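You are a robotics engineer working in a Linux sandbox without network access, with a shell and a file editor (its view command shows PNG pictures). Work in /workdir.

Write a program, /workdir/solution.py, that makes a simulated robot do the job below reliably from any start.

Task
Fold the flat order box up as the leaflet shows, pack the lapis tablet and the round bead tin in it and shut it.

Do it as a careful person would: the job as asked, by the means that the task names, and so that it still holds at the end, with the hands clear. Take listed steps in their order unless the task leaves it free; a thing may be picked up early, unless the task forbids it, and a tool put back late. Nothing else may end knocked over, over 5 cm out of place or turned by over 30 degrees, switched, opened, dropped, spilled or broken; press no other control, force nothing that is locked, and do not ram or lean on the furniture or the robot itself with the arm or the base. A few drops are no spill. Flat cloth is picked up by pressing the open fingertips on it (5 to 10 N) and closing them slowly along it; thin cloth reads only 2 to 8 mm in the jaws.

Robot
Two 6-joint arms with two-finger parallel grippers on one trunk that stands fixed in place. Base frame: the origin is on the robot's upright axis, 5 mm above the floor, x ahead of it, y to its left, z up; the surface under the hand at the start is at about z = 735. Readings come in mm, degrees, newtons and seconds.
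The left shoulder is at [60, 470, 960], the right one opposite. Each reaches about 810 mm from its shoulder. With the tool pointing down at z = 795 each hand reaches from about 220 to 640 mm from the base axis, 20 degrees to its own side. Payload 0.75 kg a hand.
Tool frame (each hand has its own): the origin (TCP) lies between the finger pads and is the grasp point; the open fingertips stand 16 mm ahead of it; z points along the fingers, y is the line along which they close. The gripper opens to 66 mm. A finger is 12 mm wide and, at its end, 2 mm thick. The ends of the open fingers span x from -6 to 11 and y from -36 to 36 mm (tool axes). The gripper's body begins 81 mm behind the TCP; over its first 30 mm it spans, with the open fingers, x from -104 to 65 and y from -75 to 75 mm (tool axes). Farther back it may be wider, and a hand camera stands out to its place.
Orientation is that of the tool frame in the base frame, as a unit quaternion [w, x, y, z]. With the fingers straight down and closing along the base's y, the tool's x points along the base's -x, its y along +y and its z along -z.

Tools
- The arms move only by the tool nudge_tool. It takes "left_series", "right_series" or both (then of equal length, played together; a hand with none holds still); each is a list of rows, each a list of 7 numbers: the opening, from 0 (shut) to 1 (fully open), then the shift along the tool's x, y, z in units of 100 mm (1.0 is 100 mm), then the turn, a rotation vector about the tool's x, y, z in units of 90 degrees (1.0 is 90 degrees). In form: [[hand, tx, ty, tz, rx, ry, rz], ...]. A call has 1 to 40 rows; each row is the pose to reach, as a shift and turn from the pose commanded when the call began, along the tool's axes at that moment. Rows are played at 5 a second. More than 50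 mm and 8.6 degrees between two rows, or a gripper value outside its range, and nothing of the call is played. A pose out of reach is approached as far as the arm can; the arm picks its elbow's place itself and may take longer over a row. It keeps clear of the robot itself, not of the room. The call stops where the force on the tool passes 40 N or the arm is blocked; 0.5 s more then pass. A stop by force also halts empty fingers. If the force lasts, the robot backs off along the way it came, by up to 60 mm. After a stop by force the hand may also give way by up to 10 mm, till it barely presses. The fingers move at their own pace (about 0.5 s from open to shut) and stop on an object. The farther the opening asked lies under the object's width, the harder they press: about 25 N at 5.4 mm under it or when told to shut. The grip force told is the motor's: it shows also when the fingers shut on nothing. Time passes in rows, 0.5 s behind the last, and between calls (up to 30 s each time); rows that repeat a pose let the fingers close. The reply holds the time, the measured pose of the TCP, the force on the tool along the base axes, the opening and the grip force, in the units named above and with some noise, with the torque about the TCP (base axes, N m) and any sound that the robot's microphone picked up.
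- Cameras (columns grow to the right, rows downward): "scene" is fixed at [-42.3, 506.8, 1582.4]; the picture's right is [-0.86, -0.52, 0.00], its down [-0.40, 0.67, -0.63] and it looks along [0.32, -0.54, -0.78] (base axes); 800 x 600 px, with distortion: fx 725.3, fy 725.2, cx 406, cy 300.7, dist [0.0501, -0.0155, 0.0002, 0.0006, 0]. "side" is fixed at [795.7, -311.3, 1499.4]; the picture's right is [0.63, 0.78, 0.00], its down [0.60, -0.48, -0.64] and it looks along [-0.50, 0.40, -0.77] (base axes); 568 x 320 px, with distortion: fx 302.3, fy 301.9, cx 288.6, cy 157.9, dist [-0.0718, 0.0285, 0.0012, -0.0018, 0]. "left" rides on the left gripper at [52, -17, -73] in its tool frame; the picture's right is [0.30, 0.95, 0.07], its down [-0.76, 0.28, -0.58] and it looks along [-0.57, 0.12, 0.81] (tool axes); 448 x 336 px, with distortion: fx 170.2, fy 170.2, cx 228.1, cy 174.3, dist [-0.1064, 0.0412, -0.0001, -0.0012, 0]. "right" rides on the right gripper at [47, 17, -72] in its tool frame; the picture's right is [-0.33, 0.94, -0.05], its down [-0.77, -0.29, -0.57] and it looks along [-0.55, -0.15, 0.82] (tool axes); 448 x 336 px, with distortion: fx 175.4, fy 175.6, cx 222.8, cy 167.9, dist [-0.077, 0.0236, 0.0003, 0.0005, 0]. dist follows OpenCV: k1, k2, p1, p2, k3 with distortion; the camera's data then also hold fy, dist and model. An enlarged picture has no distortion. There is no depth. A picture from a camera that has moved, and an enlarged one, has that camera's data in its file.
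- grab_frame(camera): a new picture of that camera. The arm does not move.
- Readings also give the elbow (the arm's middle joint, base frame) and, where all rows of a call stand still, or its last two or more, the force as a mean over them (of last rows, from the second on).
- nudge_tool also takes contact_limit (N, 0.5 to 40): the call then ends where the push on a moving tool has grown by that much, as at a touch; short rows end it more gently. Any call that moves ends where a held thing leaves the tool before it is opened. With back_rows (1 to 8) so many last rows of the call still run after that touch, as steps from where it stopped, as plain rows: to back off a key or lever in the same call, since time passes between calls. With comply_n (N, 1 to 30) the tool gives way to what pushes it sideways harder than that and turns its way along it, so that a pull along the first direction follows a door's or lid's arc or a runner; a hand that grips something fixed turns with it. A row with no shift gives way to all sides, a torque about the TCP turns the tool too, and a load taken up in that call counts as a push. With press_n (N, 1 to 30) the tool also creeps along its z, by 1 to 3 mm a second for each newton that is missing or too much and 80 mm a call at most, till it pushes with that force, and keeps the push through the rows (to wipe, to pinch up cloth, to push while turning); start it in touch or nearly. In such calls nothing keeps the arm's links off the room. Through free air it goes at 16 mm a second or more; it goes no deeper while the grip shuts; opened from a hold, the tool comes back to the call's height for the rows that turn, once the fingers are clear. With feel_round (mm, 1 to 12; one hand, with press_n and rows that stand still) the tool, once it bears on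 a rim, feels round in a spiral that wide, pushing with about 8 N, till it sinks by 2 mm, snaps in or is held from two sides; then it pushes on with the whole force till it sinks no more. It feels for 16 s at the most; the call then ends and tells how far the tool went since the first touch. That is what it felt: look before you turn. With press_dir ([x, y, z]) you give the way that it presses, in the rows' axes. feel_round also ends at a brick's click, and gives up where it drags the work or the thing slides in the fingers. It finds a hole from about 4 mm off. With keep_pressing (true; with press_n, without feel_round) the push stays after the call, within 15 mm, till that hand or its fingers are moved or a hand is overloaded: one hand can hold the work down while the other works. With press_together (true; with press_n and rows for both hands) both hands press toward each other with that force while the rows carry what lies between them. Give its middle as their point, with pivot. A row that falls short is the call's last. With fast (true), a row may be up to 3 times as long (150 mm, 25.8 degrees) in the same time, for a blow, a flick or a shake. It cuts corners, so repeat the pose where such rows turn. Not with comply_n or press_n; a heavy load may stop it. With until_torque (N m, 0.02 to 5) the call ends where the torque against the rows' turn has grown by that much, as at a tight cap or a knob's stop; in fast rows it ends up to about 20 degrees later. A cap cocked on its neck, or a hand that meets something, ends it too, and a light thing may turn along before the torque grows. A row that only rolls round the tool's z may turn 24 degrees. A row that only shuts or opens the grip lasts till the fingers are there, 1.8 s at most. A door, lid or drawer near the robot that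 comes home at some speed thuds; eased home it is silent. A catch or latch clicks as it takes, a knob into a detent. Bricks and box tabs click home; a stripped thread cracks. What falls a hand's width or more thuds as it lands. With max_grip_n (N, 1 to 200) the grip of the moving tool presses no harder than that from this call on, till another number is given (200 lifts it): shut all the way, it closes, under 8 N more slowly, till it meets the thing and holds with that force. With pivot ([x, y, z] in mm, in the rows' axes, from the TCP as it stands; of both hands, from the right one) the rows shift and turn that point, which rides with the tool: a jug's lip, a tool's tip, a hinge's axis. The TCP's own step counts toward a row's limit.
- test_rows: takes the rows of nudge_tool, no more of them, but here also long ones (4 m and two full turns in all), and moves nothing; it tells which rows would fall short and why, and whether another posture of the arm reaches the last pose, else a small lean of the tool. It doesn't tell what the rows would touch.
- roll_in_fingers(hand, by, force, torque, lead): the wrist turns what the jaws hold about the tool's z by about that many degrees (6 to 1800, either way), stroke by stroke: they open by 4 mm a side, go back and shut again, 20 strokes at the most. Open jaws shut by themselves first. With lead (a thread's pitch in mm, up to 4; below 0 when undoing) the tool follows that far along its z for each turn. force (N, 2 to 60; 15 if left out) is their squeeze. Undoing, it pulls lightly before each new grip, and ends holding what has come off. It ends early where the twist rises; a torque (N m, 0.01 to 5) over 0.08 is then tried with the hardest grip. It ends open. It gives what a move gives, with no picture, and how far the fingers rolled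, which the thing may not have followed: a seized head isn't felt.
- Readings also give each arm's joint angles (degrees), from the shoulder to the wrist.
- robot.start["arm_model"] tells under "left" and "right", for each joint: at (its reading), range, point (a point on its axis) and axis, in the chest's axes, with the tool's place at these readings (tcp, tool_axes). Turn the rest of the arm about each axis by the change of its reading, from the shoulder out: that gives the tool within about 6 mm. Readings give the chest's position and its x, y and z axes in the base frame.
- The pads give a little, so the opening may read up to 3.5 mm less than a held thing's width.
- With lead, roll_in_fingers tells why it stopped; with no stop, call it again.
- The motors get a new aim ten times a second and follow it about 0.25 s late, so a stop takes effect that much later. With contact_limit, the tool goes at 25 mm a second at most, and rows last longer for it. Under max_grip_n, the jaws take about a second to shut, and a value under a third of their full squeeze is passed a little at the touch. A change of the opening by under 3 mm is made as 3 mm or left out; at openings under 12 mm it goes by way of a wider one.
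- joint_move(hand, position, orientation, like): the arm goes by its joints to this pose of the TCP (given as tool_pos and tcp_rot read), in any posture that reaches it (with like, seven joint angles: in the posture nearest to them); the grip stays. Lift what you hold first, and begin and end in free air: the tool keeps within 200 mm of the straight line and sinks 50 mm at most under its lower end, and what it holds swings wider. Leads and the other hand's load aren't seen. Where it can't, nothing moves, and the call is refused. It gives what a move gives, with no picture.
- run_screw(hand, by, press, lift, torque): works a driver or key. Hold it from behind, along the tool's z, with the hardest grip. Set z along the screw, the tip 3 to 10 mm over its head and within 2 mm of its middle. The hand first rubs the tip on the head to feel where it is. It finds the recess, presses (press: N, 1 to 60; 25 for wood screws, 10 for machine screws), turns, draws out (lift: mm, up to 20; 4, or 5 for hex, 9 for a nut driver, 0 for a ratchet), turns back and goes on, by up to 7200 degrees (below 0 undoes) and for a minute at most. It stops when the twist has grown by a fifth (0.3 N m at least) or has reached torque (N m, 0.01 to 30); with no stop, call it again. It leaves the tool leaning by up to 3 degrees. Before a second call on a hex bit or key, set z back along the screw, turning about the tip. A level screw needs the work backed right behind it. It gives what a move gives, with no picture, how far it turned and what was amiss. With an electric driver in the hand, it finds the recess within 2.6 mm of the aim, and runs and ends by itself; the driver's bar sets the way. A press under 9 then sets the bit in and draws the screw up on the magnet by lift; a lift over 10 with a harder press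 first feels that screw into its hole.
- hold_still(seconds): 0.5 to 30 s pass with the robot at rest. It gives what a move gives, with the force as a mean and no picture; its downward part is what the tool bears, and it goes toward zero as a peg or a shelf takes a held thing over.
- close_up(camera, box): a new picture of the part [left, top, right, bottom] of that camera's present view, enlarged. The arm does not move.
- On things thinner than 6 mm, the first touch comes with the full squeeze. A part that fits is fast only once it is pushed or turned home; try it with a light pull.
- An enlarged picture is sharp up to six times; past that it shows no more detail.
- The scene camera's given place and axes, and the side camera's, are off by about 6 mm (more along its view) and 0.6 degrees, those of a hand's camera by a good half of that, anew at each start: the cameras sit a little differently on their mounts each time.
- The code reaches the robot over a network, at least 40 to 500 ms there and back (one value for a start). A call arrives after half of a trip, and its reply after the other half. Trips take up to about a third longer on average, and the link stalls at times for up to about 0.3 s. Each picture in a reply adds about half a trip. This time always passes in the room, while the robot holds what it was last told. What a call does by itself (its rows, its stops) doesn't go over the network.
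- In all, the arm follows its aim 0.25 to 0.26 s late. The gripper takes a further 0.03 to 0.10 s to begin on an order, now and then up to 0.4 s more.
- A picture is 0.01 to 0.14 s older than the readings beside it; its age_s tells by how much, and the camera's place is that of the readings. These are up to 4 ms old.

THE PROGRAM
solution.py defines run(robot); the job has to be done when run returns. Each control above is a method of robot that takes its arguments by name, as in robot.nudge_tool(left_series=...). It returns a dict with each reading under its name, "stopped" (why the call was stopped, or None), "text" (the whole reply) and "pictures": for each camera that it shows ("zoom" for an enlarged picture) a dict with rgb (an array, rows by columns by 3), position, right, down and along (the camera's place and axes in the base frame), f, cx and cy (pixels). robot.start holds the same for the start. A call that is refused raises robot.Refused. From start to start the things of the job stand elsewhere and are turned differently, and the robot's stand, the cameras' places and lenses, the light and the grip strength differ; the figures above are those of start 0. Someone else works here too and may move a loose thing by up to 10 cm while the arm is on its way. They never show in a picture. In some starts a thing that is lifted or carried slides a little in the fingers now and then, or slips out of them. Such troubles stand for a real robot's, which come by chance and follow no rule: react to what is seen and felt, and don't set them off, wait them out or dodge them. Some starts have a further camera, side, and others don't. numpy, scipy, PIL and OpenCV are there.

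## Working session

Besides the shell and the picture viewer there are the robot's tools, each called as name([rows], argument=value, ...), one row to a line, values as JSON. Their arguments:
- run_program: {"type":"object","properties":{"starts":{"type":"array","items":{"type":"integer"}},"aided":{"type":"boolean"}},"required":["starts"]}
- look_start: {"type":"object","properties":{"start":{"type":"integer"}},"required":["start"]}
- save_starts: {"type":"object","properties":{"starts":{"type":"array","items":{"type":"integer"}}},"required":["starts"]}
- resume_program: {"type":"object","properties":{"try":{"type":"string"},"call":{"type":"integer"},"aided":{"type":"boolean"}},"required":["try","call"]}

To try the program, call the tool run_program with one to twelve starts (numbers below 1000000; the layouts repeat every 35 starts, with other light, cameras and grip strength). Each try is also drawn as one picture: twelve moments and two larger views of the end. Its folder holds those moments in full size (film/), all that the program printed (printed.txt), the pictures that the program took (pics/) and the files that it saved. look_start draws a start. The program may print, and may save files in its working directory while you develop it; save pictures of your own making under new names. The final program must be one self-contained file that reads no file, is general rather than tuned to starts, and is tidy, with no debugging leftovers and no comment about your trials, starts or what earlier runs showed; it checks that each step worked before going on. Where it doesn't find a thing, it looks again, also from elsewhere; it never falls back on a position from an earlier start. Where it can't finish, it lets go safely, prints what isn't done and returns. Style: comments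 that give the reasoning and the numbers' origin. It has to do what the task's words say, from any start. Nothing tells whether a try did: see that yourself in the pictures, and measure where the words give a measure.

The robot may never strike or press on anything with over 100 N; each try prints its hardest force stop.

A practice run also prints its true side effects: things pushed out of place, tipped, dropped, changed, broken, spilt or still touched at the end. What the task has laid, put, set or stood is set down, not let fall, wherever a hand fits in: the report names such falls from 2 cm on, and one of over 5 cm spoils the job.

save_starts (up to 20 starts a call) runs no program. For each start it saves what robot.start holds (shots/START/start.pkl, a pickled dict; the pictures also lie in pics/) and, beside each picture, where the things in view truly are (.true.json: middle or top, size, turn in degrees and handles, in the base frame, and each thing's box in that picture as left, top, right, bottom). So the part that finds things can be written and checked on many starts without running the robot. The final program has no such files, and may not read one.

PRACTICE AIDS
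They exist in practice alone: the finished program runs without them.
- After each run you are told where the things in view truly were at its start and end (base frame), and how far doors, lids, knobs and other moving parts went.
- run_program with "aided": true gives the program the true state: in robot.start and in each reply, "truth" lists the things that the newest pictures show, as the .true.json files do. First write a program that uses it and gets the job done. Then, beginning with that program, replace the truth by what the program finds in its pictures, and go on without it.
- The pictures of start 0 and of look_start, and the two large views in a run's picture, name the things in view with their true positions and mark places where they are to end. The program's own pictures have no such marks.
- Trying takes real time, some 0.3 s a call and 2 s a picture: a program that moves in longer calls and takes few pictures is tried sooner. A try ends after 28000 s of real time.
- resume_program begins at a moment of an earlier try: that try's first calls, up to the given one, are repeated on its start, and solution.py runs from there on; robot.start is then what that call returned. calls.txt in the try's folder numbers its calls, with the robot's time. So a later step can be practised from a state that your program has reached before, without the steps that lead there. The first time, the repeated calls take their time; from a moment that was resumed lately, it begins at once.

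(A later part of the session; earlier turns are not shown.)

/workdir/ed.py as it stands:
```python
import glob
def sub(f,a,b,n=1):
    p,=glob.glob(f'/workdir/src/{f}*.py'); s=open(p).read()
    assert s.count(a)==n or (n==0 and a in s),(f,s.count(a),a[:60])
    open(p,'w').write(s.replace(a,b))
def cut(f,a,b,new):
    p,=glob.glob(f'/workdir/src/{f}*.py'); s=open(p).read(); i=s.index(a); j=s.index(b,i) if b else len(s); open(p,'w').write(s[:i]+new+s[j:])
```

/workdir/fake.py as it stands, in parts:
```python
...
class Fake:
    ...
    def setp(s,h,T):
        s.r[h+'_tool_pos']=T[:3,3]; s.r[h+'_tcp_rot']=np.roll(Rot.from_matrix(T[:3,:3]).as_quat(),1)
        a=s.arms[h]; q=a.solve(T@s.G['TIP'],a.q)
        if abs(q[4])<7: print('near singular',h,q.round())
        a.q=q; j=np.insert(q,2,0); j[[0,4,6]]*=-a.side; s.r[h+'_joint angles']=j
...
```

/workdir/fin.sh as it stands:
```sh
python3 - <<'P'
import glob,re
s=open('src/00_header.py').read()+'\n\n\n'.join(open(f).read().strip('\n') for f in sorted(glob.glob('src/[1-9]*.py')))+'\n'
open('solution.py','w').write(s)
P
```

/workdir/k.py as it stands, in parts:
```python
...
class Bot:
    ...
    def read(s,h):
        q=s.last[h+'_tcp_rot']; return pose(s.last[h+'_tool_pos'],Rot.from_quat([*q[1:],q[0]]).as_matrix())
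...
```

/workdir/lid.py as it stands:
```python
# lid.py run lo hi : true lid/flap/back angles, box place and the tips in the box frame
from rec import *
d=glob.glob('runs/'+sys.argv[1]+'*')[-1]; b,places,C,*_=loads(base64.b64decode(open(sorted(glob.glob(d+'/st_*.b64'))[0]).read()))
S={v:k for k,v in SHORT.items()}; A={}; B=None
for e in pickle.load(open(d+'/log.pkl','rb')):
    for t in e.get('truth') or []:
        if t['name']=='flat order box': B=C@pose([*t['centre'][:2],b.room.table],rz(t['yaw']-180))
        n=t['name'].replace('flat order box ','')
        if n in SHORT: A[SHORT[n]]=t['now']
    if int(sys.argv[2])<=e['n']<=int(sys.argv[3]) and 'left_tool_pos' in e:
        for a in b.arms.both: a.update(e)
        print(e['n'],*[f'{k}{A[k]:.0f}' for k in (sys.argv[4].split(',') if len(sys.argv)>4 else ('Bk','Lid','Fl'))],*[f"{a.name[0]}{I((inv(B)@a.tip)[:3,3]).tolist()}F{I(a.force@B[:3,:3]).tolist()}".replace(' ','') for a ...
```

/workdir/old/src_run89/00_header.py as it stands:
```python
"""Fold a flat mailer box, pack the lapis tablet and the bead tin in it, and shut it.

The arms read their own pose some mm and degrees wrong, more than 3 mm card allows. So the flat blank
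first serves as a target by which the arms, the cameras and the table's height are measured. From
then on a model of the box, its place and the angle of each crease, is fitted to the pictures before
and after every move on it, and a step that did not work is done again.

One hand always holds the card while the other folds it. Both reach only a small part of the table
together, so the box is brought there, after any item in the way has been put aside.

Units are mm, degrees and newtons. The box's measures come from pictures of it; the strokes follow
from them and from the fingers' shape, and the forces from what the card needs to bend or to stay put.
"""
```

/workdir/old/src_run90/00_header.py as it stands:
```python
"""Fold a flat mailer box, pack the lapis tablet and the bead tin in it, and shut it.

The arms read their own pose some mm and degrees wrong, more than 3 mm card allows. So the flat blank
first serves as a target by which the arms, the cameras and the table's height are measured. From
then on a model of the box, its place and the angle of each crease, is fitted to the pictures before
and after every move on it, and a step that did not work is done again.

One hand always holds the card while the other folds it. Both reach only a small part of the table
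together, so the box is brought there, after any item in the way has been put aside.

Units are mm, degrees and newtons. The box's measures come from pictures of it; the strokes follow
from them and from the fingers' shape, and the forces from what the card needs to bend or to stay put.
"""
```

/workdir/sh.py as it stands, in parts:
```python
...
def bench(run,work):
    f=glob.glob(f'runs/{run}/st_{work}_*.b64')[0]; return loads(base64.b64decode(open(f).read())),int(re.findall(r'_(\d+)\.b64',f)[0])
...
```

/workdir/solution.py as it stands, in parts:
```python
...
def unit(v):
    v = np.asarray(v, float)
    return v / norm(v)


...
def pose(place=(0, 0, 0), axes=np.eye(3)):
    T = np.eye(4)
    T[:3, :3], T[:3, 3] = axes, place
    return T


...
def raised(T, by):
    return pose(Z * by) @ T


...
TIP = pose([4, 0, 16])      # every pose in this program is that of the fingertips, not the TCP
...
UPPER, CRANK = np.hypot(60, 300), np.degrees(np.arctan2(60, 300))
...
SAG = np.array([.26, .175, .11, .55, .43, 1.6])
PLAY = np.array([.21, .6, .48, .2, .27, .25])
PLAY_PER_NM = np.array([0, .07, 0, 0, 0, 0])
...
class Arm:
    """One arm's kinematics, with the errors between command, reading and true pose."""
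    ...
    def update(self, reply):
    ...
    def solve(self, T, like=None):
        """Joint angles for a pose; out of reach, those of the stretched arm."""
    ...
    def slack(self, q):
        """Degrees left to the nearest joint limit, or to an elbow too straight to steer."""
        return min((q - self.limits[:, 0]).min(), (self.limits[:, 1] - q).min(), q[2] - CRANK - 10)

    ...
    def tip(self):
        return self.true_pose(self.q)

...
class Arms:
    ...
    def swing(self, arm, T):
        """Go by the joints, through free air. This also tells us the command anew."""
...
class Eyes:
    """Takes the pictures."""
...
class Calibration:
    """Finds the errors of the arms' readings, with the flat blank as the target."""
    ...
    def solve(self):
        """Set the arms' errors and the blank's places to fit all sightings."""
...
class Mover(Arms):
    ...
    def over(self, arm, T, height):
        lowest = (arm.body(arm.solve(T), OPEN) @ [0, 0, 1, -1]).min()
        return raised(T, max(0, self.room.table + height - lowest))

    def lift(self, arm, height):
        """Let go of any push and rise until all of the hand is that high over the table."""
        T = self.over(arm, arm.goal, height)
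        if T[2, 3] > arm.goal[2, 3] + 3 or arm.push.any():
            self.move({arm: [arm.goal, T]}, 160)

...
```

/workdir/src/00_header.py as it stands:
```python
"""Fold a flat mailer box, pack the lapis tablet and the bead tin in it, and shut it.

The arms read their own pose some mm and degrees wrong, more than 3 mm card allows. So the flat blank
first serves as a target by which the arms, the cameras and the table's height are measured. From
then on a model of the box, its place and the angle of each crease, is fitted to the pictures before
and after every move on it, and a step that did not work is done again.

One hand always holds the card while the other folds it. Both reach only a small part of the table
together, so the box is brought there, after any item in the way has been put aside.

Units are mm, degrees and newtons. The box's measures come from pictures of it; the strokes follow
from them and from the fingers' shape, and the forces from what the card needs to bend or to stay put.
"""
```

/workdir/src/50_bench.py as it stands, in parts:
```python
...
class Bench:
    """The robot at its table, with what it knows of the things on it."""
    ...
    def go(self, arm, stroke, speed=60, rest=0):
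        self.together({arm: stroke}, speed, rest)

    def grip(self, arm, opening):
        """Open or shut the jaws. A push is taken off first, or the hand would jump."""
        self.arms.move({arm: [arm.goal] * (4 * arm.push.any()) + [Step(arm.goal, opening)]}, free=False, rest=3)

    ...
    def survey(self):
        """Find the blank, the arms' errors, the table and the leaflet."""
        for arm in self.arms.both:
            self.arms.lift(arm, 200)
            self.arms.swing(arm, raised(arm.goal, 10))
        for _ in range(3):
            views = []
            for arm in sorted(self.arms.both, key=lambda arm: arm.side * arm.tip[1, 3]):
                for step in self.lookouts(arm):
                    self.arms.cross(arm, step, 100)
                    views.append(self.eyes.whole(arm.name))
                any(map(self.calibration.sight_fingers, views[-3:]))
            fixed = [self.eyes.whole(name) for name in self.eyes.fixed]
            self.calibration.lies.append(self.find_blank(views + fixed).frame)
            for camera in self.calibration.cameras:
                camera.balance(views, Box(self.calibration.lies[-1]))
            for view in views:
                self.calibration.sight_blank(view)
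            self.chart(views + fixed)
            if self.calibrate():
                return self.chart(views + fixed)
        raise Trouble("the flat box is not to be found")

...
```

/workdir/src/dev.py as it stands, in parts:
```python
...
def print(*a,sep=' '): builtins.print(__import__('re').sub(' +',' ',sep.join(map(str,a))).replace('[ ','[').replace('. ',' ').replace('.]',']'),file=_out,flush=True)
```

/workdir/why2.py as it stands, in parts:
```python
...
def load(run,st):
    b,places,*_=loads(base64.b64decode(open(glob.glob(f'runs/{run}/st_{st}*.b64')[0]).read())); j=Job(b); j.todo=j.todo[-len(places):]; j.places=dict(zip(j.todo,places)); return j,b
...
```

```bash
cd /workdir && export OMP_NUM_THREADS=1 OPENBLAS_NUM_THREADS=1 && cat fake.py | head -60; cat > st.py <<'E'
import pickle,glob,numpy as np
np.set_printoptions(precision=0,suppress=True,linewidth=200)
R=[]
for d in sorted(glob.glob('shots/*'),key=lambda d:(int(d.split('/')[1])%35,int(d.split('/')[1]))):
    s=pickle.load(open(d+'/start.pkl','rb')); n=int(d.split('/')[1])
    if n%35 in(28,8) or s['left_tool_pos'][1]<0: print(n,n%35,np.array(s['left_tool_pos']),np.round(s['left_tcp_rot'],2).tolist(),np.array(s['right_tool_pos']),np.array(s['left_joint angles']))
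E
python3 st.py
```

```text
# dry run: a robot that just follows its commands
import sys,pickle,numpy as np,runpy
from scipy.spatial.transform import Rotation as Rot
from scipy.spatial import cKDTree
class Fake:
    class Refused(Exception): pass
    def __init__(s,n):
        import json,glob
        s.start=pickle.load(open(f'shots/{n}/start.pkl','rb')); s.start['truth']=[t for f in glob.glob(f'shots/{n}/pics/*true.json') for t in json.load(open(f))['things']]
        s.r=dict(s.start,text=''); s.G=None
    def setp(s,h,T):
        s.r[h+'_tool_pos']=T[:3,3]; s.r[h+'_tcp_rot']=np.roll(Rot.from_matrix(T[:3,:3]).as_quat(),1)
        a=s.arms[h]; q=a.solve(T@s.G['TIP'],a.q)
        if abs(q[4])<7: print('near singular',h,q.round())
        a.q=q; j=np.insert(q,2,0); j[[0,4,6]]*=-a.side; s.r[h+'_joint angles']=j
    def getp(s,h): return s.G['pose'](s.r[h+'_tool_pos'],Rot.from_quat(np.roll(s.r[h+'_tcp_rot'],-1)).as_matrix())
    def joint_move(s,hand,position,orientation,like):
        a=s.arms[hand]; a.q=np.delete(like,2); a.q[[0,3,5]]*=-a.side
        s.setp(hand,s.G['pose'](position,Rot.from_quat(np.roll(orientation,-1)).as_matrix())); return s.r
    def nudge_tool(s,**k):
        T={h:s.getp(h) for h in('left','right')}; m=99
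        for i in range(max(len(k.get(h+'_series',[])) for h in T)):
            for h in T:
                if h+'_series' in k: row=k[h+'_series'][i]; s.setp(h,T[h]@s.G['small'](np.array(row[1:])*np.repeat([100,90],3))); s.r[h+'_grip_width']=row[0]*66
            if i%3==0 or i==len(k.get('left_series',k.get('right_series')))-1:
                P=[s.G['apply'](s.getp(h)@s.G['TIP'],np.vstack(s.G['hand_parts'](s.r[h+'_grip_width'],s.arms[h].side))) for h in T]
                d,ix=cKDTree(P[0]).query(P[1],distance_upper_bound=20)
                if d.min()<m: m=d.min(); wh=[s.G['apply'](np.linalg.inv(s.getp(h)@s.G['TIP']),p).round() for h,p in zip(T,(P[0][ix[d.argmin()]],P[1][d.argmin()]))]
                for h,p in zip(T,P):
                    if ((p[:,0]<174)&(p[:,2]<842)).any(): print('deck',h)
                    if p[:,2].min()<722: print('table',h,p[:,2].min())
        if m<7: print('hands',round(m),wh)
        return s.r
    def __getattr__(s,n): return lambda **k:s.r
if __name__=='__main__':
    G=runpy.run_path('solution.py'); f=Fake(int(sys.argv[1])); f.G=G; G['SAG'][:]=0; G['PLAY'][:]=0; G['PLAY_PER_NM'][:]=0; f.arms={h:G['Arm'](h,f.start) for h in('left','right')}; print=G['print']; G['run'](f)
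8 8 [353.  33. 992.] [-0.0, 0.0, 1.0, 0.01] [ 322. -388.  992.] [56. 38.  0. 46.  0. 97. 56.]
78 8 [396. 602. 934.] [-0.02, 0.0, 1.0, -0.01] [ 354. -358. 1064.] [-21.   6.   0. 107.   0.  69. -21.]
113 8 [353.  27. 972.] [-0.0, 0.0, 1.0, 0.01] [ 404. -395.  996.] [56. 39.  0. 48.  0. 94. 56.]
148 8 [354.  11. 972.] [-0.0, 0.0, 1.0, 0.01] [ 433. -359. 1038.] [57. 44.  0. 39.  0. 98. 57.]
28 28 [395. 605. 939.] [-0.02, -0.0, 1.0, -0.01] [ 387. -348. 1029.] [-22.   6.   0. 106.  -0.  70. -22.]
3003 28 [ 291.   -4. 1053.] [0.0, 0.0, 1.0, 0.0] [ 399. -428. 1046.] [ 64.  44.   0.  22.   0. 113.  64.]
```

```bash
cd /workdir && export OMP_NUM_THREADS=1 OPENBLAS_NUM_THREADS=1 && cat > st.py <<'E'
import pickle,glob,numpy as np
np.set_printoptions(precision=0,suppress=True,linewidth=200)
G={'__name__':'s'}; exec(open('solution.py').read(),G)
R=[]
for d in glob.glob('shots/*'):
    s=pickle.load(open(d+'/start.pkl','rb')); n=int(d.split('/')[1])
    for h in('left','right'):
        a=G['Arm'](h,s); p=np.array(s[h+'_tool_pos']); R.append([n,a.side,p[0],p[1]*a.side,p[2],a.slack(a.q),a.slack(a.solve(G['raised'](a.tip,10))),np.degrees(np.arccos(-a.tip[2,2])),G['heading'](-a.tip[:,0])])
R=np.array(R)
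for sd in(1,-1):
  for nm,m in(('centre',R[:,3]<150),('side',R[:,3]>=150)):
    r=R[m&(R[:,1]==sd)]; print(sd,nm,len(r),r.min(0)[2:],r.max(0)[2:],sorted(set((r[:,0]%35).astype(int).tolist())) if len(r)<15 else '')
print(R[np.argsort(R[:,5])[:8]])
E
python3 st.py
```

```text
1 centre 45 [260.  -4. 949.   1.  -9.   0.  -0.] [ 401.  136. 1086.   43.   41.    1.    0.] 
1 side 46 [301. 151. 934.  30.  28.   0.  -0.] [ 476.  683. 1082.   57.   55.    2.    0.] 
-1 centre 43 [274. -26. 940.   4.  -7.   1.  -0.] [ 394.  143. 1080.   45.   45.    1.    0.] 
-1 side 48 [299. 150. 965.  30.  28.   0.  -0.] [ 464.  428. 1087.   51.   50.    1.    0.] 
[[3003.    1.  291.   -4. 1053.    1.   -9.    0.   -0.]
 [ 105.   -1.  354.   22. 1026.    4.   -7.    1.   -0.]
 [ 149.   -1.  354.   -9.  952.    9.    5.    1.   -0.]
 [ 140.   -1.  290.    9. 1044.   15.   11.    1.   -0.]
 [ 148.    1.  354.   11.  972.   18.   15.    1.   -0.]
 [  70.   -1.  354.   19.  987.   19.   15.    1.    0.]
 [   2.   -1.  290.   16. 1048.   19.   15.    1.    0.]
 [  85.    1.  290.   14. 1045.   19.   15.    1.   -0.]]
```

```bash
cd /workdir && grep -h -o -E " F(:| FAILED:).* T[0-9]+ I[0-9]+" runs/0[789]*/out.txt | grep -o -E "T[0-9]+" | sort | uniq -c | tr '\n' ' '; echo; grep -E " T(7[0-9]|8[0-7]) " runs/0[789]*/out.txt | cut -c1-140; sed -n 145,272p src/60_work.py
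```

```text
      1 T23       1 T26       1 T46       1 T47       1 T51       1 T70       1 T78       1 T79       2 T90       5 T91       9 T92      19 T93      16 T94 
runs/070_start1/out.txt: 734 Rs89 Ls89 Rf90 Lf90 Rb94 Lb93 F90 T80 I99 Bk84 Lid42 Rw98 Lw101 Fl85 [1 -1 -3] |l[75 1 93] e[-4 -2 -1] w0 F[4 2
runs/071_start1/out.txt: 742 Rs89 Ls89 Rf90 Lf90 Rb94 Lb93 F90 T80 I99 Bk91 Lid54 Rw86 Lw86 Fl85 [-1 -1 -1] |r[-41 12 118] e[0 -1 2] w66 F[-
runs/077_start151/out.txt:357 F FAILED: Rs89 Ls89 Rf90 F90 T78 I101 !T52/78,I50/101 
runs/083_start22/out.txt:414 F FAILED: Rs89 Ls89 Rf90 F90 T79 I100 !I50/100 
runs/088_start175/out.txt:345 F FAILED: Rs88 Ls90 Rf90 F90 T70 I108 to[356 10]0 !I50/108 
class Front(Work):
    """Raise the front wall, roll the inner wall over the ears and press its tabs into their slots."""

    name, home, footing = "front wall", Ear.home, [(45, 165), (-55, 62)]
    result = {"front wall": 90, "wall top": 80, "inner wall": 100, **{f"{side} {part}": 90 for side in SIDES.values() for part in ("side", "front ear")}}
    sprung = {"front wall": 52, "wall top": 52, "inner wall": 50}       # rolled, but not held by the tabs

    def strokes(self):
        """The lower finger stands the wall up. The upper one then follows the inner wall's edge round
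        its two creases, while the lower one backs the outer wall, whose face is at y = 79. It keeps
        `off` that face until it is below the wall's top, where the bent crease opens into a ledge."""
        def step(y, z, lean, grip, finger, push=(0, 0)):
            return at([45, y, z], aim([0, -sin(lean), -cos(lean)], Y), grip, finger, [0, -push[0], -push[1]])

        def arc(a, r, grip=60, finger=1):
            return step(FRONT_Y + r * cos(a), 2 + r * sin(a), 45, grip, finger)

        def astride(y, z, lean, push=(0, 0), off=0):
            return step(y, z, lean, (79 + off - y) / cos(lean), -1, push)

        return dict(
            hover=[arc(1, 114)], under=[arc(0, 86)],
            lift=[arc(20, 65), arc(50, 44), arc(75, 38), arc(90, 38)],
            change=[arc(60, 40), arc(30, 60), arc(30, 125), arc(25, 100, 0, -1)],
            stand=[arc(a, 84, 0, -1) for a in (40, 60, 75)] + [astride(78, 88, 45, (3, 0))],
            roll=[astride(64, 86, 41, (4, 2), 8), astride(49, 78, 35, (3, 3), 9), astride(39, 66, 28, (0, 4), 8), astride(34, 52, 22, (0, 4))],
            down=[astride(34, 38, 12, (0, 4)), astride(34, 24, 0, (0, 5)), astride(35, 7, 0, (0, 4))],
            nip=[astride(63, 6, 0)], free=[step(96, 9, 0, OPEN, 1)],
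            rise=[step(100, 36, 15, OPEN, 1), step(98, 38, 32, OPEN, 1)], beyond=[step(122, 26, 48, OPEN, 1)],
            again=[step(80, 38, 32, OPEN, 1), astride(38, 64, 30)],
            wipe=[astride(37, 41, 14, (0, 2)), astride(43, 27, 3, (0, 3)), astride(52, 16, 0, (0, 3))],
            pinch=[astride(63, 16, 0), step(73, 16, 0, 7, 0)],
            back=[step(96, 16, 0, OPEN, 1)])

    def scenes(self, box):
        way = self.strokes()
        presses = [dict(hover=[at([-90, 40, 75], axes, 0)], press=[at([-62, 70.5, 61], axes, 0), at([-62, 70.5, 52], axes, 0)])
                   for lean in (10, 15, 20) for tilt in (-12, -18) for axes in [slanted(self.right, lean, tilt)]]
        return [{self.left: [way]}, {self.right: [dict(hover=[side_pinch(self.right, box, 1, -25, 35)])]},
                {self.right: presses, self.left: [dict(pinch=way["pinch"] + way["back"])]}]

    def do(self):
        bench, left, right = self.bench, self.left, self.right
        (way,), (hold,), (ridge, _) = map(bench.ways, self.scenes(bench.box))

        def follow(*strokes):
            for stroke, speed in strokes:
                bench.go(left, way[stroke], speed, 2 * (stroke in ("nip", "free", "pinch", "back")))

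        angles = bench.box.angles
        rolled = angles["front wall"] >= 20 and angles["wall top"] + angles["inner wall"] > 45
        if angles["front wall"] < 20:
            slip_under(bench, left, way, *hold["hover"], 20)
            follow(("lift", 60), ("change", 100))
            bench.expect({"front wall": 50})
            if bench.measure(any_of({"front wall": (0, 25, 50)}), left) == [0]:
                raise Trouble("the finger did not get under it")
        else:
            hold_down(bench, right, *hold["hover"])
            bench.approach(left, way["beyond" if rolled else "change"][-1])
            bench.expect({"front wall": 50})
        if not rolled:
            follow(("stand", 60), ("roll", 60), ("down", 60), ("nip", 20), ("free", 60), ("rise", 80))
        bench.expect(self.sprung)
        # The tabs clear the floor only while the wall's top slopes up, which it does the more the
        # oftener the inner crease has been bent. If they jam, the jaws stay 15 mm or more apart.
        for left_over in reversed(range(4)):
            follow(("again", 80), ("wipe", 50), ("pinch", 15))
            if left.width < 13 or not left_over:
                break
            follow(("back", 60), ("rise", 80))
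        bench.grip(right, 30)
        bench.expect(self.result)
        bench.approach(right, *ridge["hover"])
        bench.go(right, ridge["press"], 50)
        for force in (25, 40, 50, 50, 55):      # 15 to 33 N on the ridge, no more than it takes to click
            bench.go(right, [ridge["press"][-1]._replace(push=-force * Z)], 40, 5)
            if bench.arms.clicks:
                break
        if bench.arms.clicks:       # free of the pinch, the tabs go fully home
            bench.grip(left, 40)
            bench.go(right, [ridge["press"][-1]._replace(push=-max(force, 48) * Z)], 40, 10)
        bench.go(right, ridge["press"][::-1] + ridge["hover"])
        bench.park(right)
        follow(("back", 60))
        bench.park(left)

    def check(self, *arms):
        bench = self.bench
        if bench.box.angles["inner wall"] > 75 and not bench.arms.clicks:
            bench.expect(self.sprung)
        bench.look(*arms, shapes=any_of({"front wall": range(0, 101, 10), "wall top": (0, 52, 80), "inner wall": (0, 50, 100)}))
        latched = bench.arms.clicks and bench.box.angles["front wall"] > 75
        bench.expect(self.result if latched else {})
        return latched


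def hold_down(bench, arm, pinch):
    """Hold the box by a side."""
    bench.approach(arm, pinch)
    bench.grip(arm, 0)
    bench.go(arm, [Step(pinch.pose, 0, -30 * Z)])


def slip_under(bench, arm, way, pinch, height):
    """Put a fingertip under a flat panel while the other hand raises the box by a side. That hand
    then goes on holding the box down."""
    other = bench.arms.other(arm)
    bench.approach(other, pinch)
    bench.grip(other, 0)
    bench.approach(arm, *way["hover"])
    held = Step(inv(bench.box.frame) @ other.goal, 0)
    bench.go(other, [above(held, height)])
    bench.go(arm, way["under"], 40)
    bench.go(other, [held, held._replace(push=-30 * Z)])


def behind(x, a, r, lean=45, grip=OPEN):
    """A step for the right hand's lower finger, on an arc about the back wall's crease."""
    return at([x, BACK_Y - r * cos(a), 2 + r * sin(a)], aim([0, sin(lean), -cos(lean)], Y), grip, -1)


def rising(x, length):
    """Raise the lid from under its edge, `length` from the crease. It sags, so the finger goes deeper."""
    return [behind(x, a, length - depth, lean) for a, depth, lean in
            ((15, 14, 55), (30, 14, 60), (45, 20, 60), (60, 28, 58), (75, 32, 54), (90, 34, 50))]
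```

```bash
cd /workdir; grep -h "heard" runs/0[89]*/out.txt | sed 's/.*heard/heard/' | sort | uniq -c; ls runs/091_start5005 runs/091_start5005/pics | head -12; ls runs/091_start5005/pics | wc -l; cat lg.py | head -20
```

```text
     32 heard: click, click
      1 heard: thud, thud
runs/091_start5005:
calls.txt
film
film.png
pics
printed.txt
solution.py

runs/091_start5005/pics:
000_left.json
000_left.png
000_right.json
492
import pickle,sys,glob,numpy as np
d=sorted(glob.glob('runs/'+sys.argv[1]+'*'))[-1]
for e in pickle.load(open(d+'/log.pkl','rb')):
    if int(sys.argv[2])<=e['n']<=int(sys.argv[3]) and 'left_tool_pos' in e: print(e['n'],round(e['time_s']),*[f"{h[0]}{np.round(e[h+'_tool_pos']).astype(int).tolist()}F{np.round(e[h+'_wrist_force']).astype(int).tolist()}w{e[h+'_grip_width']:.0f}".replace(' ','') for h in('left','right') if len(sys.argv)<5 or h[0] in sys.argv[4]])
```

```bash
cd /workdir && export OMP_NUM_THREADS=1 OPENBLAS_NUM_THREADS=1 && cat rec.py | head -12; for r in 090_start350 090_start364 090_start360; do n=$(grep "heard: click" runs/$r/out.txt | head -1 | awk '{print $2}'); echo $r $n; python3 lid.py $r $((n-4)) $((n+4)) F,T,I; done
```

```text
# offline access to the look records of a run
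import glob,pickle,sys,os
os.chdir('/workdir')
exec(''.join(open(f).read() for f in sorted(glob.glob('src/[1-9]*.py')))+open('src/dev.py').read().split('import builtins')[0]+open('src/dev2.py').read())
Camera.dazzled=False
def records(run,kinds=None,lo=0,hi=9999):
    d=sorted(glob.glob('runs/'+run+'*'))[-1] if not os.path.isdir('runs/'+run) else 'runs/'+run
    R,total=pickle.load(open(d+'/rec.pkl','rb')); pics=sorted(glob.glob(d+'/pics/*.png'),key=lambda p:int(os.path.basename(p).split('_')[0]))[-total:]
    f=glob.glob(d+'/*.b64'); room=loads(base64.b64decode(open(f[0]).read()))[0].room if f else Room()
    for b in R:
        kind,args,views,prior,truth,T,seen,C=loads(b)
        if (kinds and kind not in kinds) or not views or not lo<=views[-1].n<=hi: continue
090_start350 348
344 F90 T71 I109 l[41,73,13]F[7,-8,-4] r[-90,39,74]F[2,6,-2] 356 9 0
345 F90 T71 I109 l[41,73,13]F[6,-6,-4] r[-64,67,52]F[0,2,6] 358 10 0
346 F90 T72 I108 l[41,74,13]F[6,-7,-5] r[-64,67,52]F[-4,-10,16] 358 10 0
347 F90 T74 I107 l[41,74,13]F[6,-6,-6] r[-64,67,51]F[0,-2,22] 358 10 0
348 F90 T80 I100 l[41,74,13]F[7,-6,-6] r[-64,67,51]F[2,3,28] 358 10 0
349 F90 T94 I86 l[40,73,13]F[4,-4,-4] r[-64,66,49]F[3,3,26] 358 10 0
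350 F90 T94 I86 l[40,72,13]F[4,-5,-4] r[-64,65,49]F[3,3,27] 358 11 0
351 F89 T93 I86 l[40,72,13]F[4,-5,-3] r[-92,38,75]F[4,9,-2] 358 11 0
352 F89 T93 I86 l[40,72,13]F[5,-5,-4] r[-41,-351,156]F[5,2,0] 358 11 0
090_start364 381
377 F90 T70 I110 l[46,72,17]F[7,-9,-2] r[-87,40,74]F[-4,-10,1] 418 10 0
378 F90 T70 I110 l[46,72,17]F[8,-9,-3] r[-89,41,75]F[3,6,-4] 418 10 0
379 F90 T70 I110 l[46,72,17]F[9,-9,-4] r[-61,68,53]F[-5,-12,5] 418 10 0
380 F90 T75 I106 l[47,73,16]F[8,-8,-4] r[-61,69,52]F[-2,-7,12] 418 10 0
381 F90 T80 I100 l[47,73,16]F[8,-9,-6] r[-61,68,51]F[-1,-2,22] 418 10 0
382 F90 T86 I93 l[47,73,16]F[6,-5,0] r[-60,68,50]F[2,-2,20] 418 10 0
383 F90 T90 I89 l[47,73,16]F[6,-5,0] r[-60,68,50]F[1,-1,24] 418 10 0
384 F89 T90 I89 l[47,73,16]F[5,-4,1] r[-89,42,78]F[5,11,-2] 418 10 0
385 F89 T90 I89 l[47,73,16]F[6,-5,0] r[-90,42,85]F[0,-1,-5] 418 10 0
090_start360 345
341 F90 T72 I108 l[46,77,12]F[3,-3,-2] r[-90,40,72]F[-4,-10,2] 422 11 0
342 F90 T72 I108 l[46,77,12]F[3,-3,-3] r[-90,40,72]F[-1,-1,-3] 422 11 0
343 F90 T72 I108 l[46,76,12]F[5,-3,-2] r[-63,67,51]F[-6,-12,5] 423 13 0
344 F90 T73 I107 l[46,76,12]F[4,-4,-4] r[-64,67,50]F[-1,-4,12] 424 13 0
345 F90 T80 I100 l[46,76,12]F[3,-4,-4] r[-64,67,50]F[6,11,25] 424 13 0
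346 F91 T89 I90 l[45,76,12]F[8,-6,-2] r[-64,66,49]F[3,7,20] 424 13 0
347 F91 T91 I88 l[46,76,12]F[7,-8,-4] r[-63,66,48]F[3,4,22] 423 13 0
348 F89 T91 I88 l[46,77,12]F[7,-7,-3] r[-89,40,76]F[4,10,-1] 423 12 0
349 F89 T91 I88 l[46,77,12]F[8,-7,-2] r[-91,40,82]F[0,0,-4] 423 12 0
```

```bash
cd /workdir && awk '$1>=290 && $1<=372' runs/091_start5005/calls.txt | awk '{printf "%s:%s:%s ", $1,$2,substr($4,1,3)}'; echo; grep -E "Lf|F:|click" runs/090_start350/out.txt; awk '$1>=300 && $1<=365' runs/090_start350/calls.txt | awk '{printf "%s:%s:%s ", $1,$2,substr($4,1,3)}'
```

```text
290:373.2:nud 291:374.7:nud 292:376.1:nud 293:379.4:nud 294:379.5:clo 295:379.6:clo 296:379.7:clo 297:383.8:nud 298:383.8:gra 299:383.9:clo 300:384.0:clo 301:385.2:nud 302:386.0:nud 303:387.3:nud 304:391.1:nud 305:391.1:gra 306:391.2:clo 307:391.3:clo 308:392.7:nud 309:393.5:nud 310:394.4:nud 311:395.8:nud 312:397.4:nud 313:399.7:nud 314:402.1:nud 315:402.1:gra 316:402.2:clo 317:402.3:clo 318:405.4:nud 319:408.3:nud 320:411.4:nud 321:413.3:nud 322:414.1:nud 323:415.7:nud 324:418.1:nud 325:419.7:nud 326:423.1:nud 327:424.6:nud 328:427.2:nud 329:428.4:nud 330:431.8:nud 331:431.8:gra 332:431.9:clo 333:432.0:clo 334:433.0:nud 335:433.8:nud 336:435.5:nud 337:437.9:nud 338:439.8:nud 339:441.8:nud 340:443.5:nud 341:445.3:nud 342:447.8:nud 343:448.8:nud 344:452.4:nud 345:453.1:joi 346:454.3:nud 347:455.7:nud 348:460.0:nud 349:460.8:joi 350:460.9:clo 351:461.0:clo 352:461.1:clo 353:463.0:nud 354:463.8:nud 355:466.8:nud 356:466.8:clo 357:466.9:clo 358:467.0:clo 359:468.2:nud 360:468.9:nud 361:469.7:nud 362:470.4:nud 363:471.2:nud 364:472.6:nud 365:475.9:nud 366:476.0:clo 367:476.1:clo 368:476.1:clo 369:477.6:nud 370:478.4:nud 371:479.1:nud 372:479.9:nud 
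75 Ls: Ls87 Lf-12 Lb-12 m88/87 
278 Lf: Lf86 to[370 -13]10 m88/86 
 # 348 heard: click, click
360 F: Rs90 Ls90 Rf90 Lf90 F89 T93 I86 to[356 10]0 m50/40 
300:465.9:gra 301:466.3:clo 302:466.7:clo 303:468.3:nud 304:469.2:nud 305:470.2:nud 306:471.2:nud 307:472.1:nud 308:473.7:nud 309:477.7:nud 310:477.9:gra 311:478.3:clo 312:478.7:clo 313:480.5:nud 314:481.4:nud 315:482.4:nud 316:483.6:nud 317:485.1:nud 318:486.9:nud 319:489.5:nud 320:492.1:nud 321:492.3:gra 322:492.7:clo 323:493.3:clo 324:496.8:nud 325:499.9:nud 326:502.7:nud 327:504.8:nud 328:505.7:nud 329:507.1:nud 330:509.7:nud 331:511.6:nud 332:515.1:nud 333:516.9:nud 334:519.7:nud 335:521.0:nud 336:524.6:nud 337:524.9:gra 338:525.3:clo 339:525.7:clo 340:527.0:nud 341:528.0:nud 342:529.0:nud 343:530.0:nud 344:530.9:nud 345:533.1:nud 346:535.6:nud 347:537.8:nud 348:540.0:nud 349:541.8:nud 350:544.8:nud 351:547.5:nud 352:551.4:nud 353:552.4:joi 354:553.8:nud 355:555.5:nud 356:560.2:nud 357:561.3:joi 358:561.6:clo 359:562.0:clo 360:562.4:clo 361:564.7:nud 362:565.7:nud 363:566.9:hol 364:570.1:nud 365:570.4:clo 
```

```bash
cd /workdir && sed -n 30,101p src/60_work.py; ls runs/091_start1001/pics/*.png | sed 's/.*\///;s/.png//' | awk -F_ '$1>=30 && $1<=175{printf "%s%s ",$1,substr($2,1,2)}'; echo; head -c 600 runs/091_start1001/pics/100_*.json; awk '$4=="joint_move" && $1<260{printf "%s:%s ",$1,$2}' runs/091_start1001/calls.txt
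```

```text
class Fold(Work):
    """Stand up a side, a wing or the flap: the left hand pins the card, a finger of the right one
    rubs the edge up off the table, gets under it and pushes it over. Card keeps about 0.55 of a
    fold beyond the first 10 degrees, and 0.65 if it is held there for some seconds."""

    def __init__(self, bench, name, home, along, spots, peak, dwell, rest, brace=0, effort=1):
        """The finger works `along` so far up the crease and the pin stands on one of the `spots`.
        Bent to `peak` for `dwell` seconds, the panel springs back to `rest`."""
        super().__init__(bench)
        self.name, self.home, self.result = name, home, {name: rest}
        self.along, self.peak, self.dwell, self.effort = along, peak, dwell, effort
        self.panel = panel = PANELS[name]
        self.length = (panel.outline @ panel.out[:2]).max() - panel.hinge @ panel.out
        self.footing = [self.point(self.length + 8, 0)[:2], spots[0]]
        self.scene = {self.right: [self.strokes(lean, tilt) for tilt in (15, 8) for lean in (27, 18, 10, 0)],
                      self.left: pins(self.left, spots, brace)}

    def point(self, out, up):
        return self.panel.hinge + self.along * abs(np.cross(Z, self.panel.out)) + out * self.panel.out + up * Z

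    def strokes(self, lean, tilt):
        out, length = self.panel.out, self.length
        # Tilted outward, the outer finger's pad is a ramp for the card's edge.
        axes = about(np.cross(Z, out), tilt) @ slanted(self.right, lean, 0, 90 * out[1])

        def step(x, z, push=0, down=0, grip=OPEN):
            return at(self.point(x, z + 4.85 * sin(lean)), axes, grip, np.sign(axes[:, 1] @ out), -push * out - down * Z)

        def arc(a, depth, push):
            """The fingertip `depth` below the edge of the panel at `a` degrees."""
            b = max(a, 70)
            return step(length * cos(a) + 1.5 * sin(a) - depth * cos(b), 1.5 + length * sin(a) - 1.5 * cos(a) - depth * sin(b),
                        push * sin(b), -push * cos(b), OPEN - a / 3)

        return dict(hover=[step(length + 7, 8)],
                    land=[step(length + 7, 3), step(length + 7, -1, 0, 4), step(length - 2, -1, 3, 4), step(length, 0, 20, 4)],
                    rub=[step(np.sqrt(length ** 2 - up ** 2), up, 20) for up in (7.5, 15, 22.5)],
                    leave=[step(length + 3, 44), step(length + 10, 10)],
                    under=[step(length + 6, 1), step(length - 2, 1), step(length - 2, 1, 8), arc(20, 10, 8), arc(35, 13, 8)],
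                    over=[arc(a, 12, 12) for a in np.linspace(50, self.peak, 7)],
                    back=[arc(a, 10, 0) for a in np.linspace(self.peak, self.peak / 2, 4)] + [step(length / 2, 65, 0, 0, 50)])

    def scenes(self, box):
        return [self.scene]

    def rub(self, way):
        """The fingertip slips off the edge unless it pushes hard enough, about 15 N, for the card to
        start buckling. Too hard a push shoves the box, so it is raised only while the tip ends up free."""
        effort, self.effort = self.effort, .85 * self.effort        # gentler next time, if this stops a hand
        for share in effort * np.array([1, 1.2, 1.4]):
            self.bench.go(self.arm, [step._replace(push=share * step.push) for step in way["land"] + way["rub"]], 15)
            held = -self.arm.force @ unit(self.arm.push) > 6
            self.bench.go(self.arm, way["leave"])
            if held:
                break
        self.effort = 1.1 * effort

    def do(self):
        bench, arm, name = self.bench, self.arm, self.name
        way, pin = bench.ways(self.scene)
        bench.pin(self.left, pin)
        if self.panel.parent == "lid":
            bench.expect({"floor": bench.box.angles["back wall"], "lid": 0})
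        bench.approach(arm, *way["hover"])
        if bench.box.angles[name] < 20:
            self.rub(way)
        bench.expect(self.result)
        bench.go(arm, way["under"], 30)
        bench.go(arm, way["over"], rest=5 * self.dwell)
        bench.go(arm, way["back"], 80)


032le 034le 038ri 040ri 043ri 045ri 047zo 048zo 053ri 054zo 055zo 062zo 063zo 064zo 069ri 070zo 071zo 077zo 078zo 079zo 083zo 084zo 085zo 099le 100zo 101zo 108zo 109zo 110zo 112zo 113zo 114zo 123zo 124zo 131zo 132zo 133zo 137le 138zo 139zo 146zo 147zo 148zo 151le 152zo 153zo 162ri 163zo 164zo 
{"position": [250.9, -688.4, 1592.2], "right": [0.9478, -0.3189, 0.0], "down": [-0.2583, -0.7676, -0.5866], "along": [0.187, 0.5559, -0.8099], "f": 1236.5, "cx": 346.9, "cy": 150.2, "age_s": 0.066}1:0.9 2:1.8 50:77.8 63:93.6 123:161.5 
```

View /workdir/runs/091_start1001/film.png

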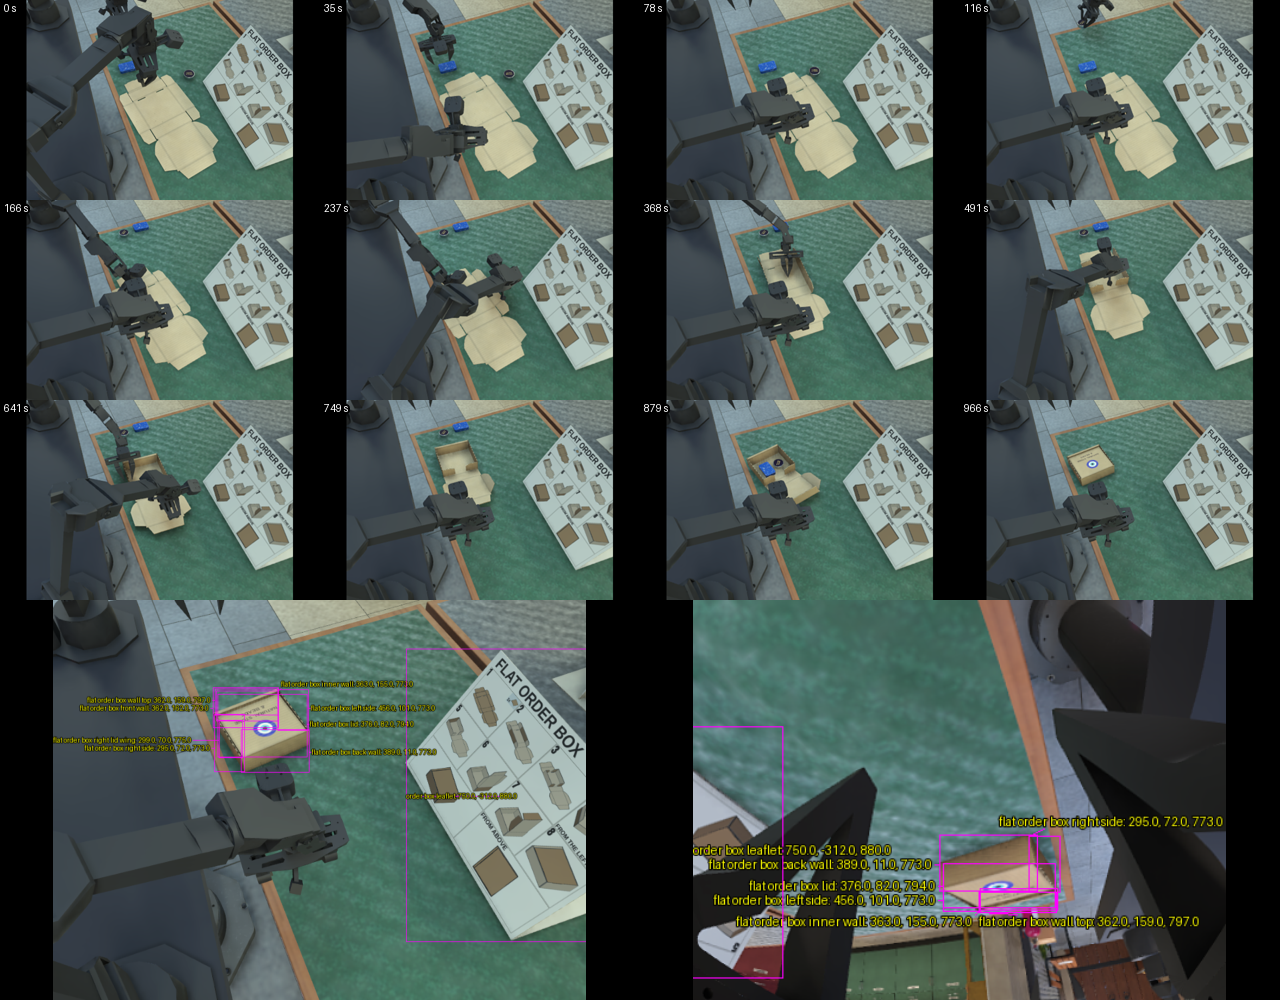

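```bash
cd /workdir && export OMP_NUM_THREADS=1 OPENBLAS_NUM_THREADS=1 && grep -c "all but straight" src/50_bench.py; python3 - <<'E'
from ed import *
sub('50','''        for arm in self.arms.both:
            self.arms.lift(arm, 200)
            self.arms.swing(arm, raised(arm.goal, 10))
        for _ in range(3):''','''        for arm in self.arms.both:      # an arm may be all but straight: 40 mm less bends it by 25 degrees
            nearer = pose(40 * unit((arm.shoulder - arm.goal[:3, 3]) * [1, 1, 0])) @ arm.goal
            self.arms.swing(arm, self.arms.over(arm, nearer, 200))
        for _ in range(3):''')
sub('60','''        if bench.arms.clicks:       # free of the pinch, the tabs go fully home
            bench.grip(left, 40)
            bench.go(right, [ridge["press"][-1]._replace(push=-max(force, 48) * Z)], 40, 10)
''','''        bench.grip(left, 40)        # the tabs are in their slots now; free of the pinch, they go fully home
        bench.go(right, [ridge["press"][-1]._replace(push=-max(force, 48) * Z)], 40, 10)
''')
E
bash fin.sh; cat > st2.py <<'E'
# the opening moves from many start postures
import sys,numpy as np,fake,collections
from scipy.spatial.transform import Rotation as Rot
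G={'__name__':'s'}; exec(open(sys.argv[1]).read(),G); exec(open('src/devhand.py').read(),G); globals().update({k:v for k,v in G.items() if k[0]!='_' and k!='G'})
SAG[:]=0;PLAY[:]=0;PLAY_PER_NM[:]=0
class Done(Exception): pass
def stop(*a): raise Done
Eyes.whole=lambda *a:None; Calibration.sight_fingers=lambda *a:True; Bench.find_blank=stop
fake.print=lambda *a:notes.append(a[:2])
rng=np.random.default_rng(1); C=collections.Counter()
for i in range(int(sys.argv[2])):
    f=fake.Fake(3003); f.G=G; f.arms={h:Arm(h,f.start) for h in('left','right')}; mid=rng.choice(['left','right']); notes=[]
    for h,a in f.arms.items():
        while True:
            p=rng.uniform(*(([240,-60,925],[430,160,1100]) if h==mid else ([280,140,925],[500,700,1100])))*[1,a.side,1]
            T=pose(p,np.diag([-1.,1,-1])); q=a.solve(T@TIP)
            if q[2]>CRANK+3 and (h=='left' or abs(p[1]-f.r['left_tool_pos'][1])>240) and (h=='right' or mid=='left' or p[1]>185): break
        a.q=q; f.setp(h,T)
    f.start=dict(f.r); P=[np.round(f.r[h+'_tool_pos']).tolist() for h in f.arms]
    try: Bench(f).survey()
    except Done: r='ok'
    except Trouble as e: r=str(e)[:30]
    C[r]+=1
    if (r!='ok' or notes) and len(sys.argv)>3: print(P,r,notes[:2])
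print(C)
E
(timeout 550 python3 st2.py old/solution_run91.py 150 > tmp/a.txt 2>&1 &) ; timeout 550 python3 st2.py solution.py 150 v | tail -20; sleep 5; cat tmp/a.txt; python3 - <<'E'
import pickle,glob,numpy as np
print(sorted(round(s['left_tool_pos'][1]-s['right_tool_pos'][1]) for s in (pickle.load(open(d,'rb')) for d in glob.glob('/workdir/shots/*/start.pkl')))[:6])
E
```

```text
0
Counter({'ok': 150})
Counter({'ok': 139, 'the right hand has no way thro': 7, 'the left hand has no way throu': 3, 'the right arm cannot reach [ 5': 1})
[224, 239, 240, 247, 250, 253]
```

```bash
cd /workdir && export OMP_NUM_THREADS=1 OPENBLAS_NUM_THREADS=1 && sed "s/abs(p\[1\]-f.r\['left_tool_pos'\]\[1\])>240/(190<f.r['left_tool_pos'][1]-p[1]<260 or rng.random()<.002 and f.r['left_tool_pos'][1]-p[1]>190)/; s/p\[1\]>185/150<p[1]<330/" st2.py > st3.py; (timeout 560 python3 dry.py 3003 > tmp/a.txt 2>&1 &) ; timeout 500 python3 st3.py solution.py 150 v | tail -12; sleep 100; tail -8 tmp/a.txt
```

```text
Counter({'ok': 150})
The box is folded, packed and shut.
pictures 274
```

```bash
cd /workdir && bash fin.sh && diff old/solution_run91.py solution.py; rm -rf old/src_run92; cp -r src old/src_run92
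```

```text
1341,1343c1341,1343
<         for arm in self.arms.both:
<             self.arms.lift(arm, 200)
<             self.arms.swing(arm, raised(arm.goal, 10))
---
>         for arm in self.arms.both:      # an arm may be all but straight: 40 mm less bends it by 25 degrees
>             nearer = pose(40 * unit((arm.shoulder - arm.goal[:3, 3]) * [1, 1, 0])) @ arm.goal
>             self.arms.swing(arm, self.arms.over(arm, nearer, 200))
1810,1812c1810,1811
<         if bench.arms.clicks:       # free of the pinch, the tabs go fully home
<             bench.grip(left, 40)
<             bench.go(right, [ridge["press"][-1]._replace(push=-max(force, 48) * Z)], 40, 10)
---
>         bench.grip(left, 40)        # the tabs are in their slots now; free of the pinch, they go fully home
>         bench.go(right, [ridge["press"][-1]._replace(push=-max(force, 48) * Z)], 40, 10)
```

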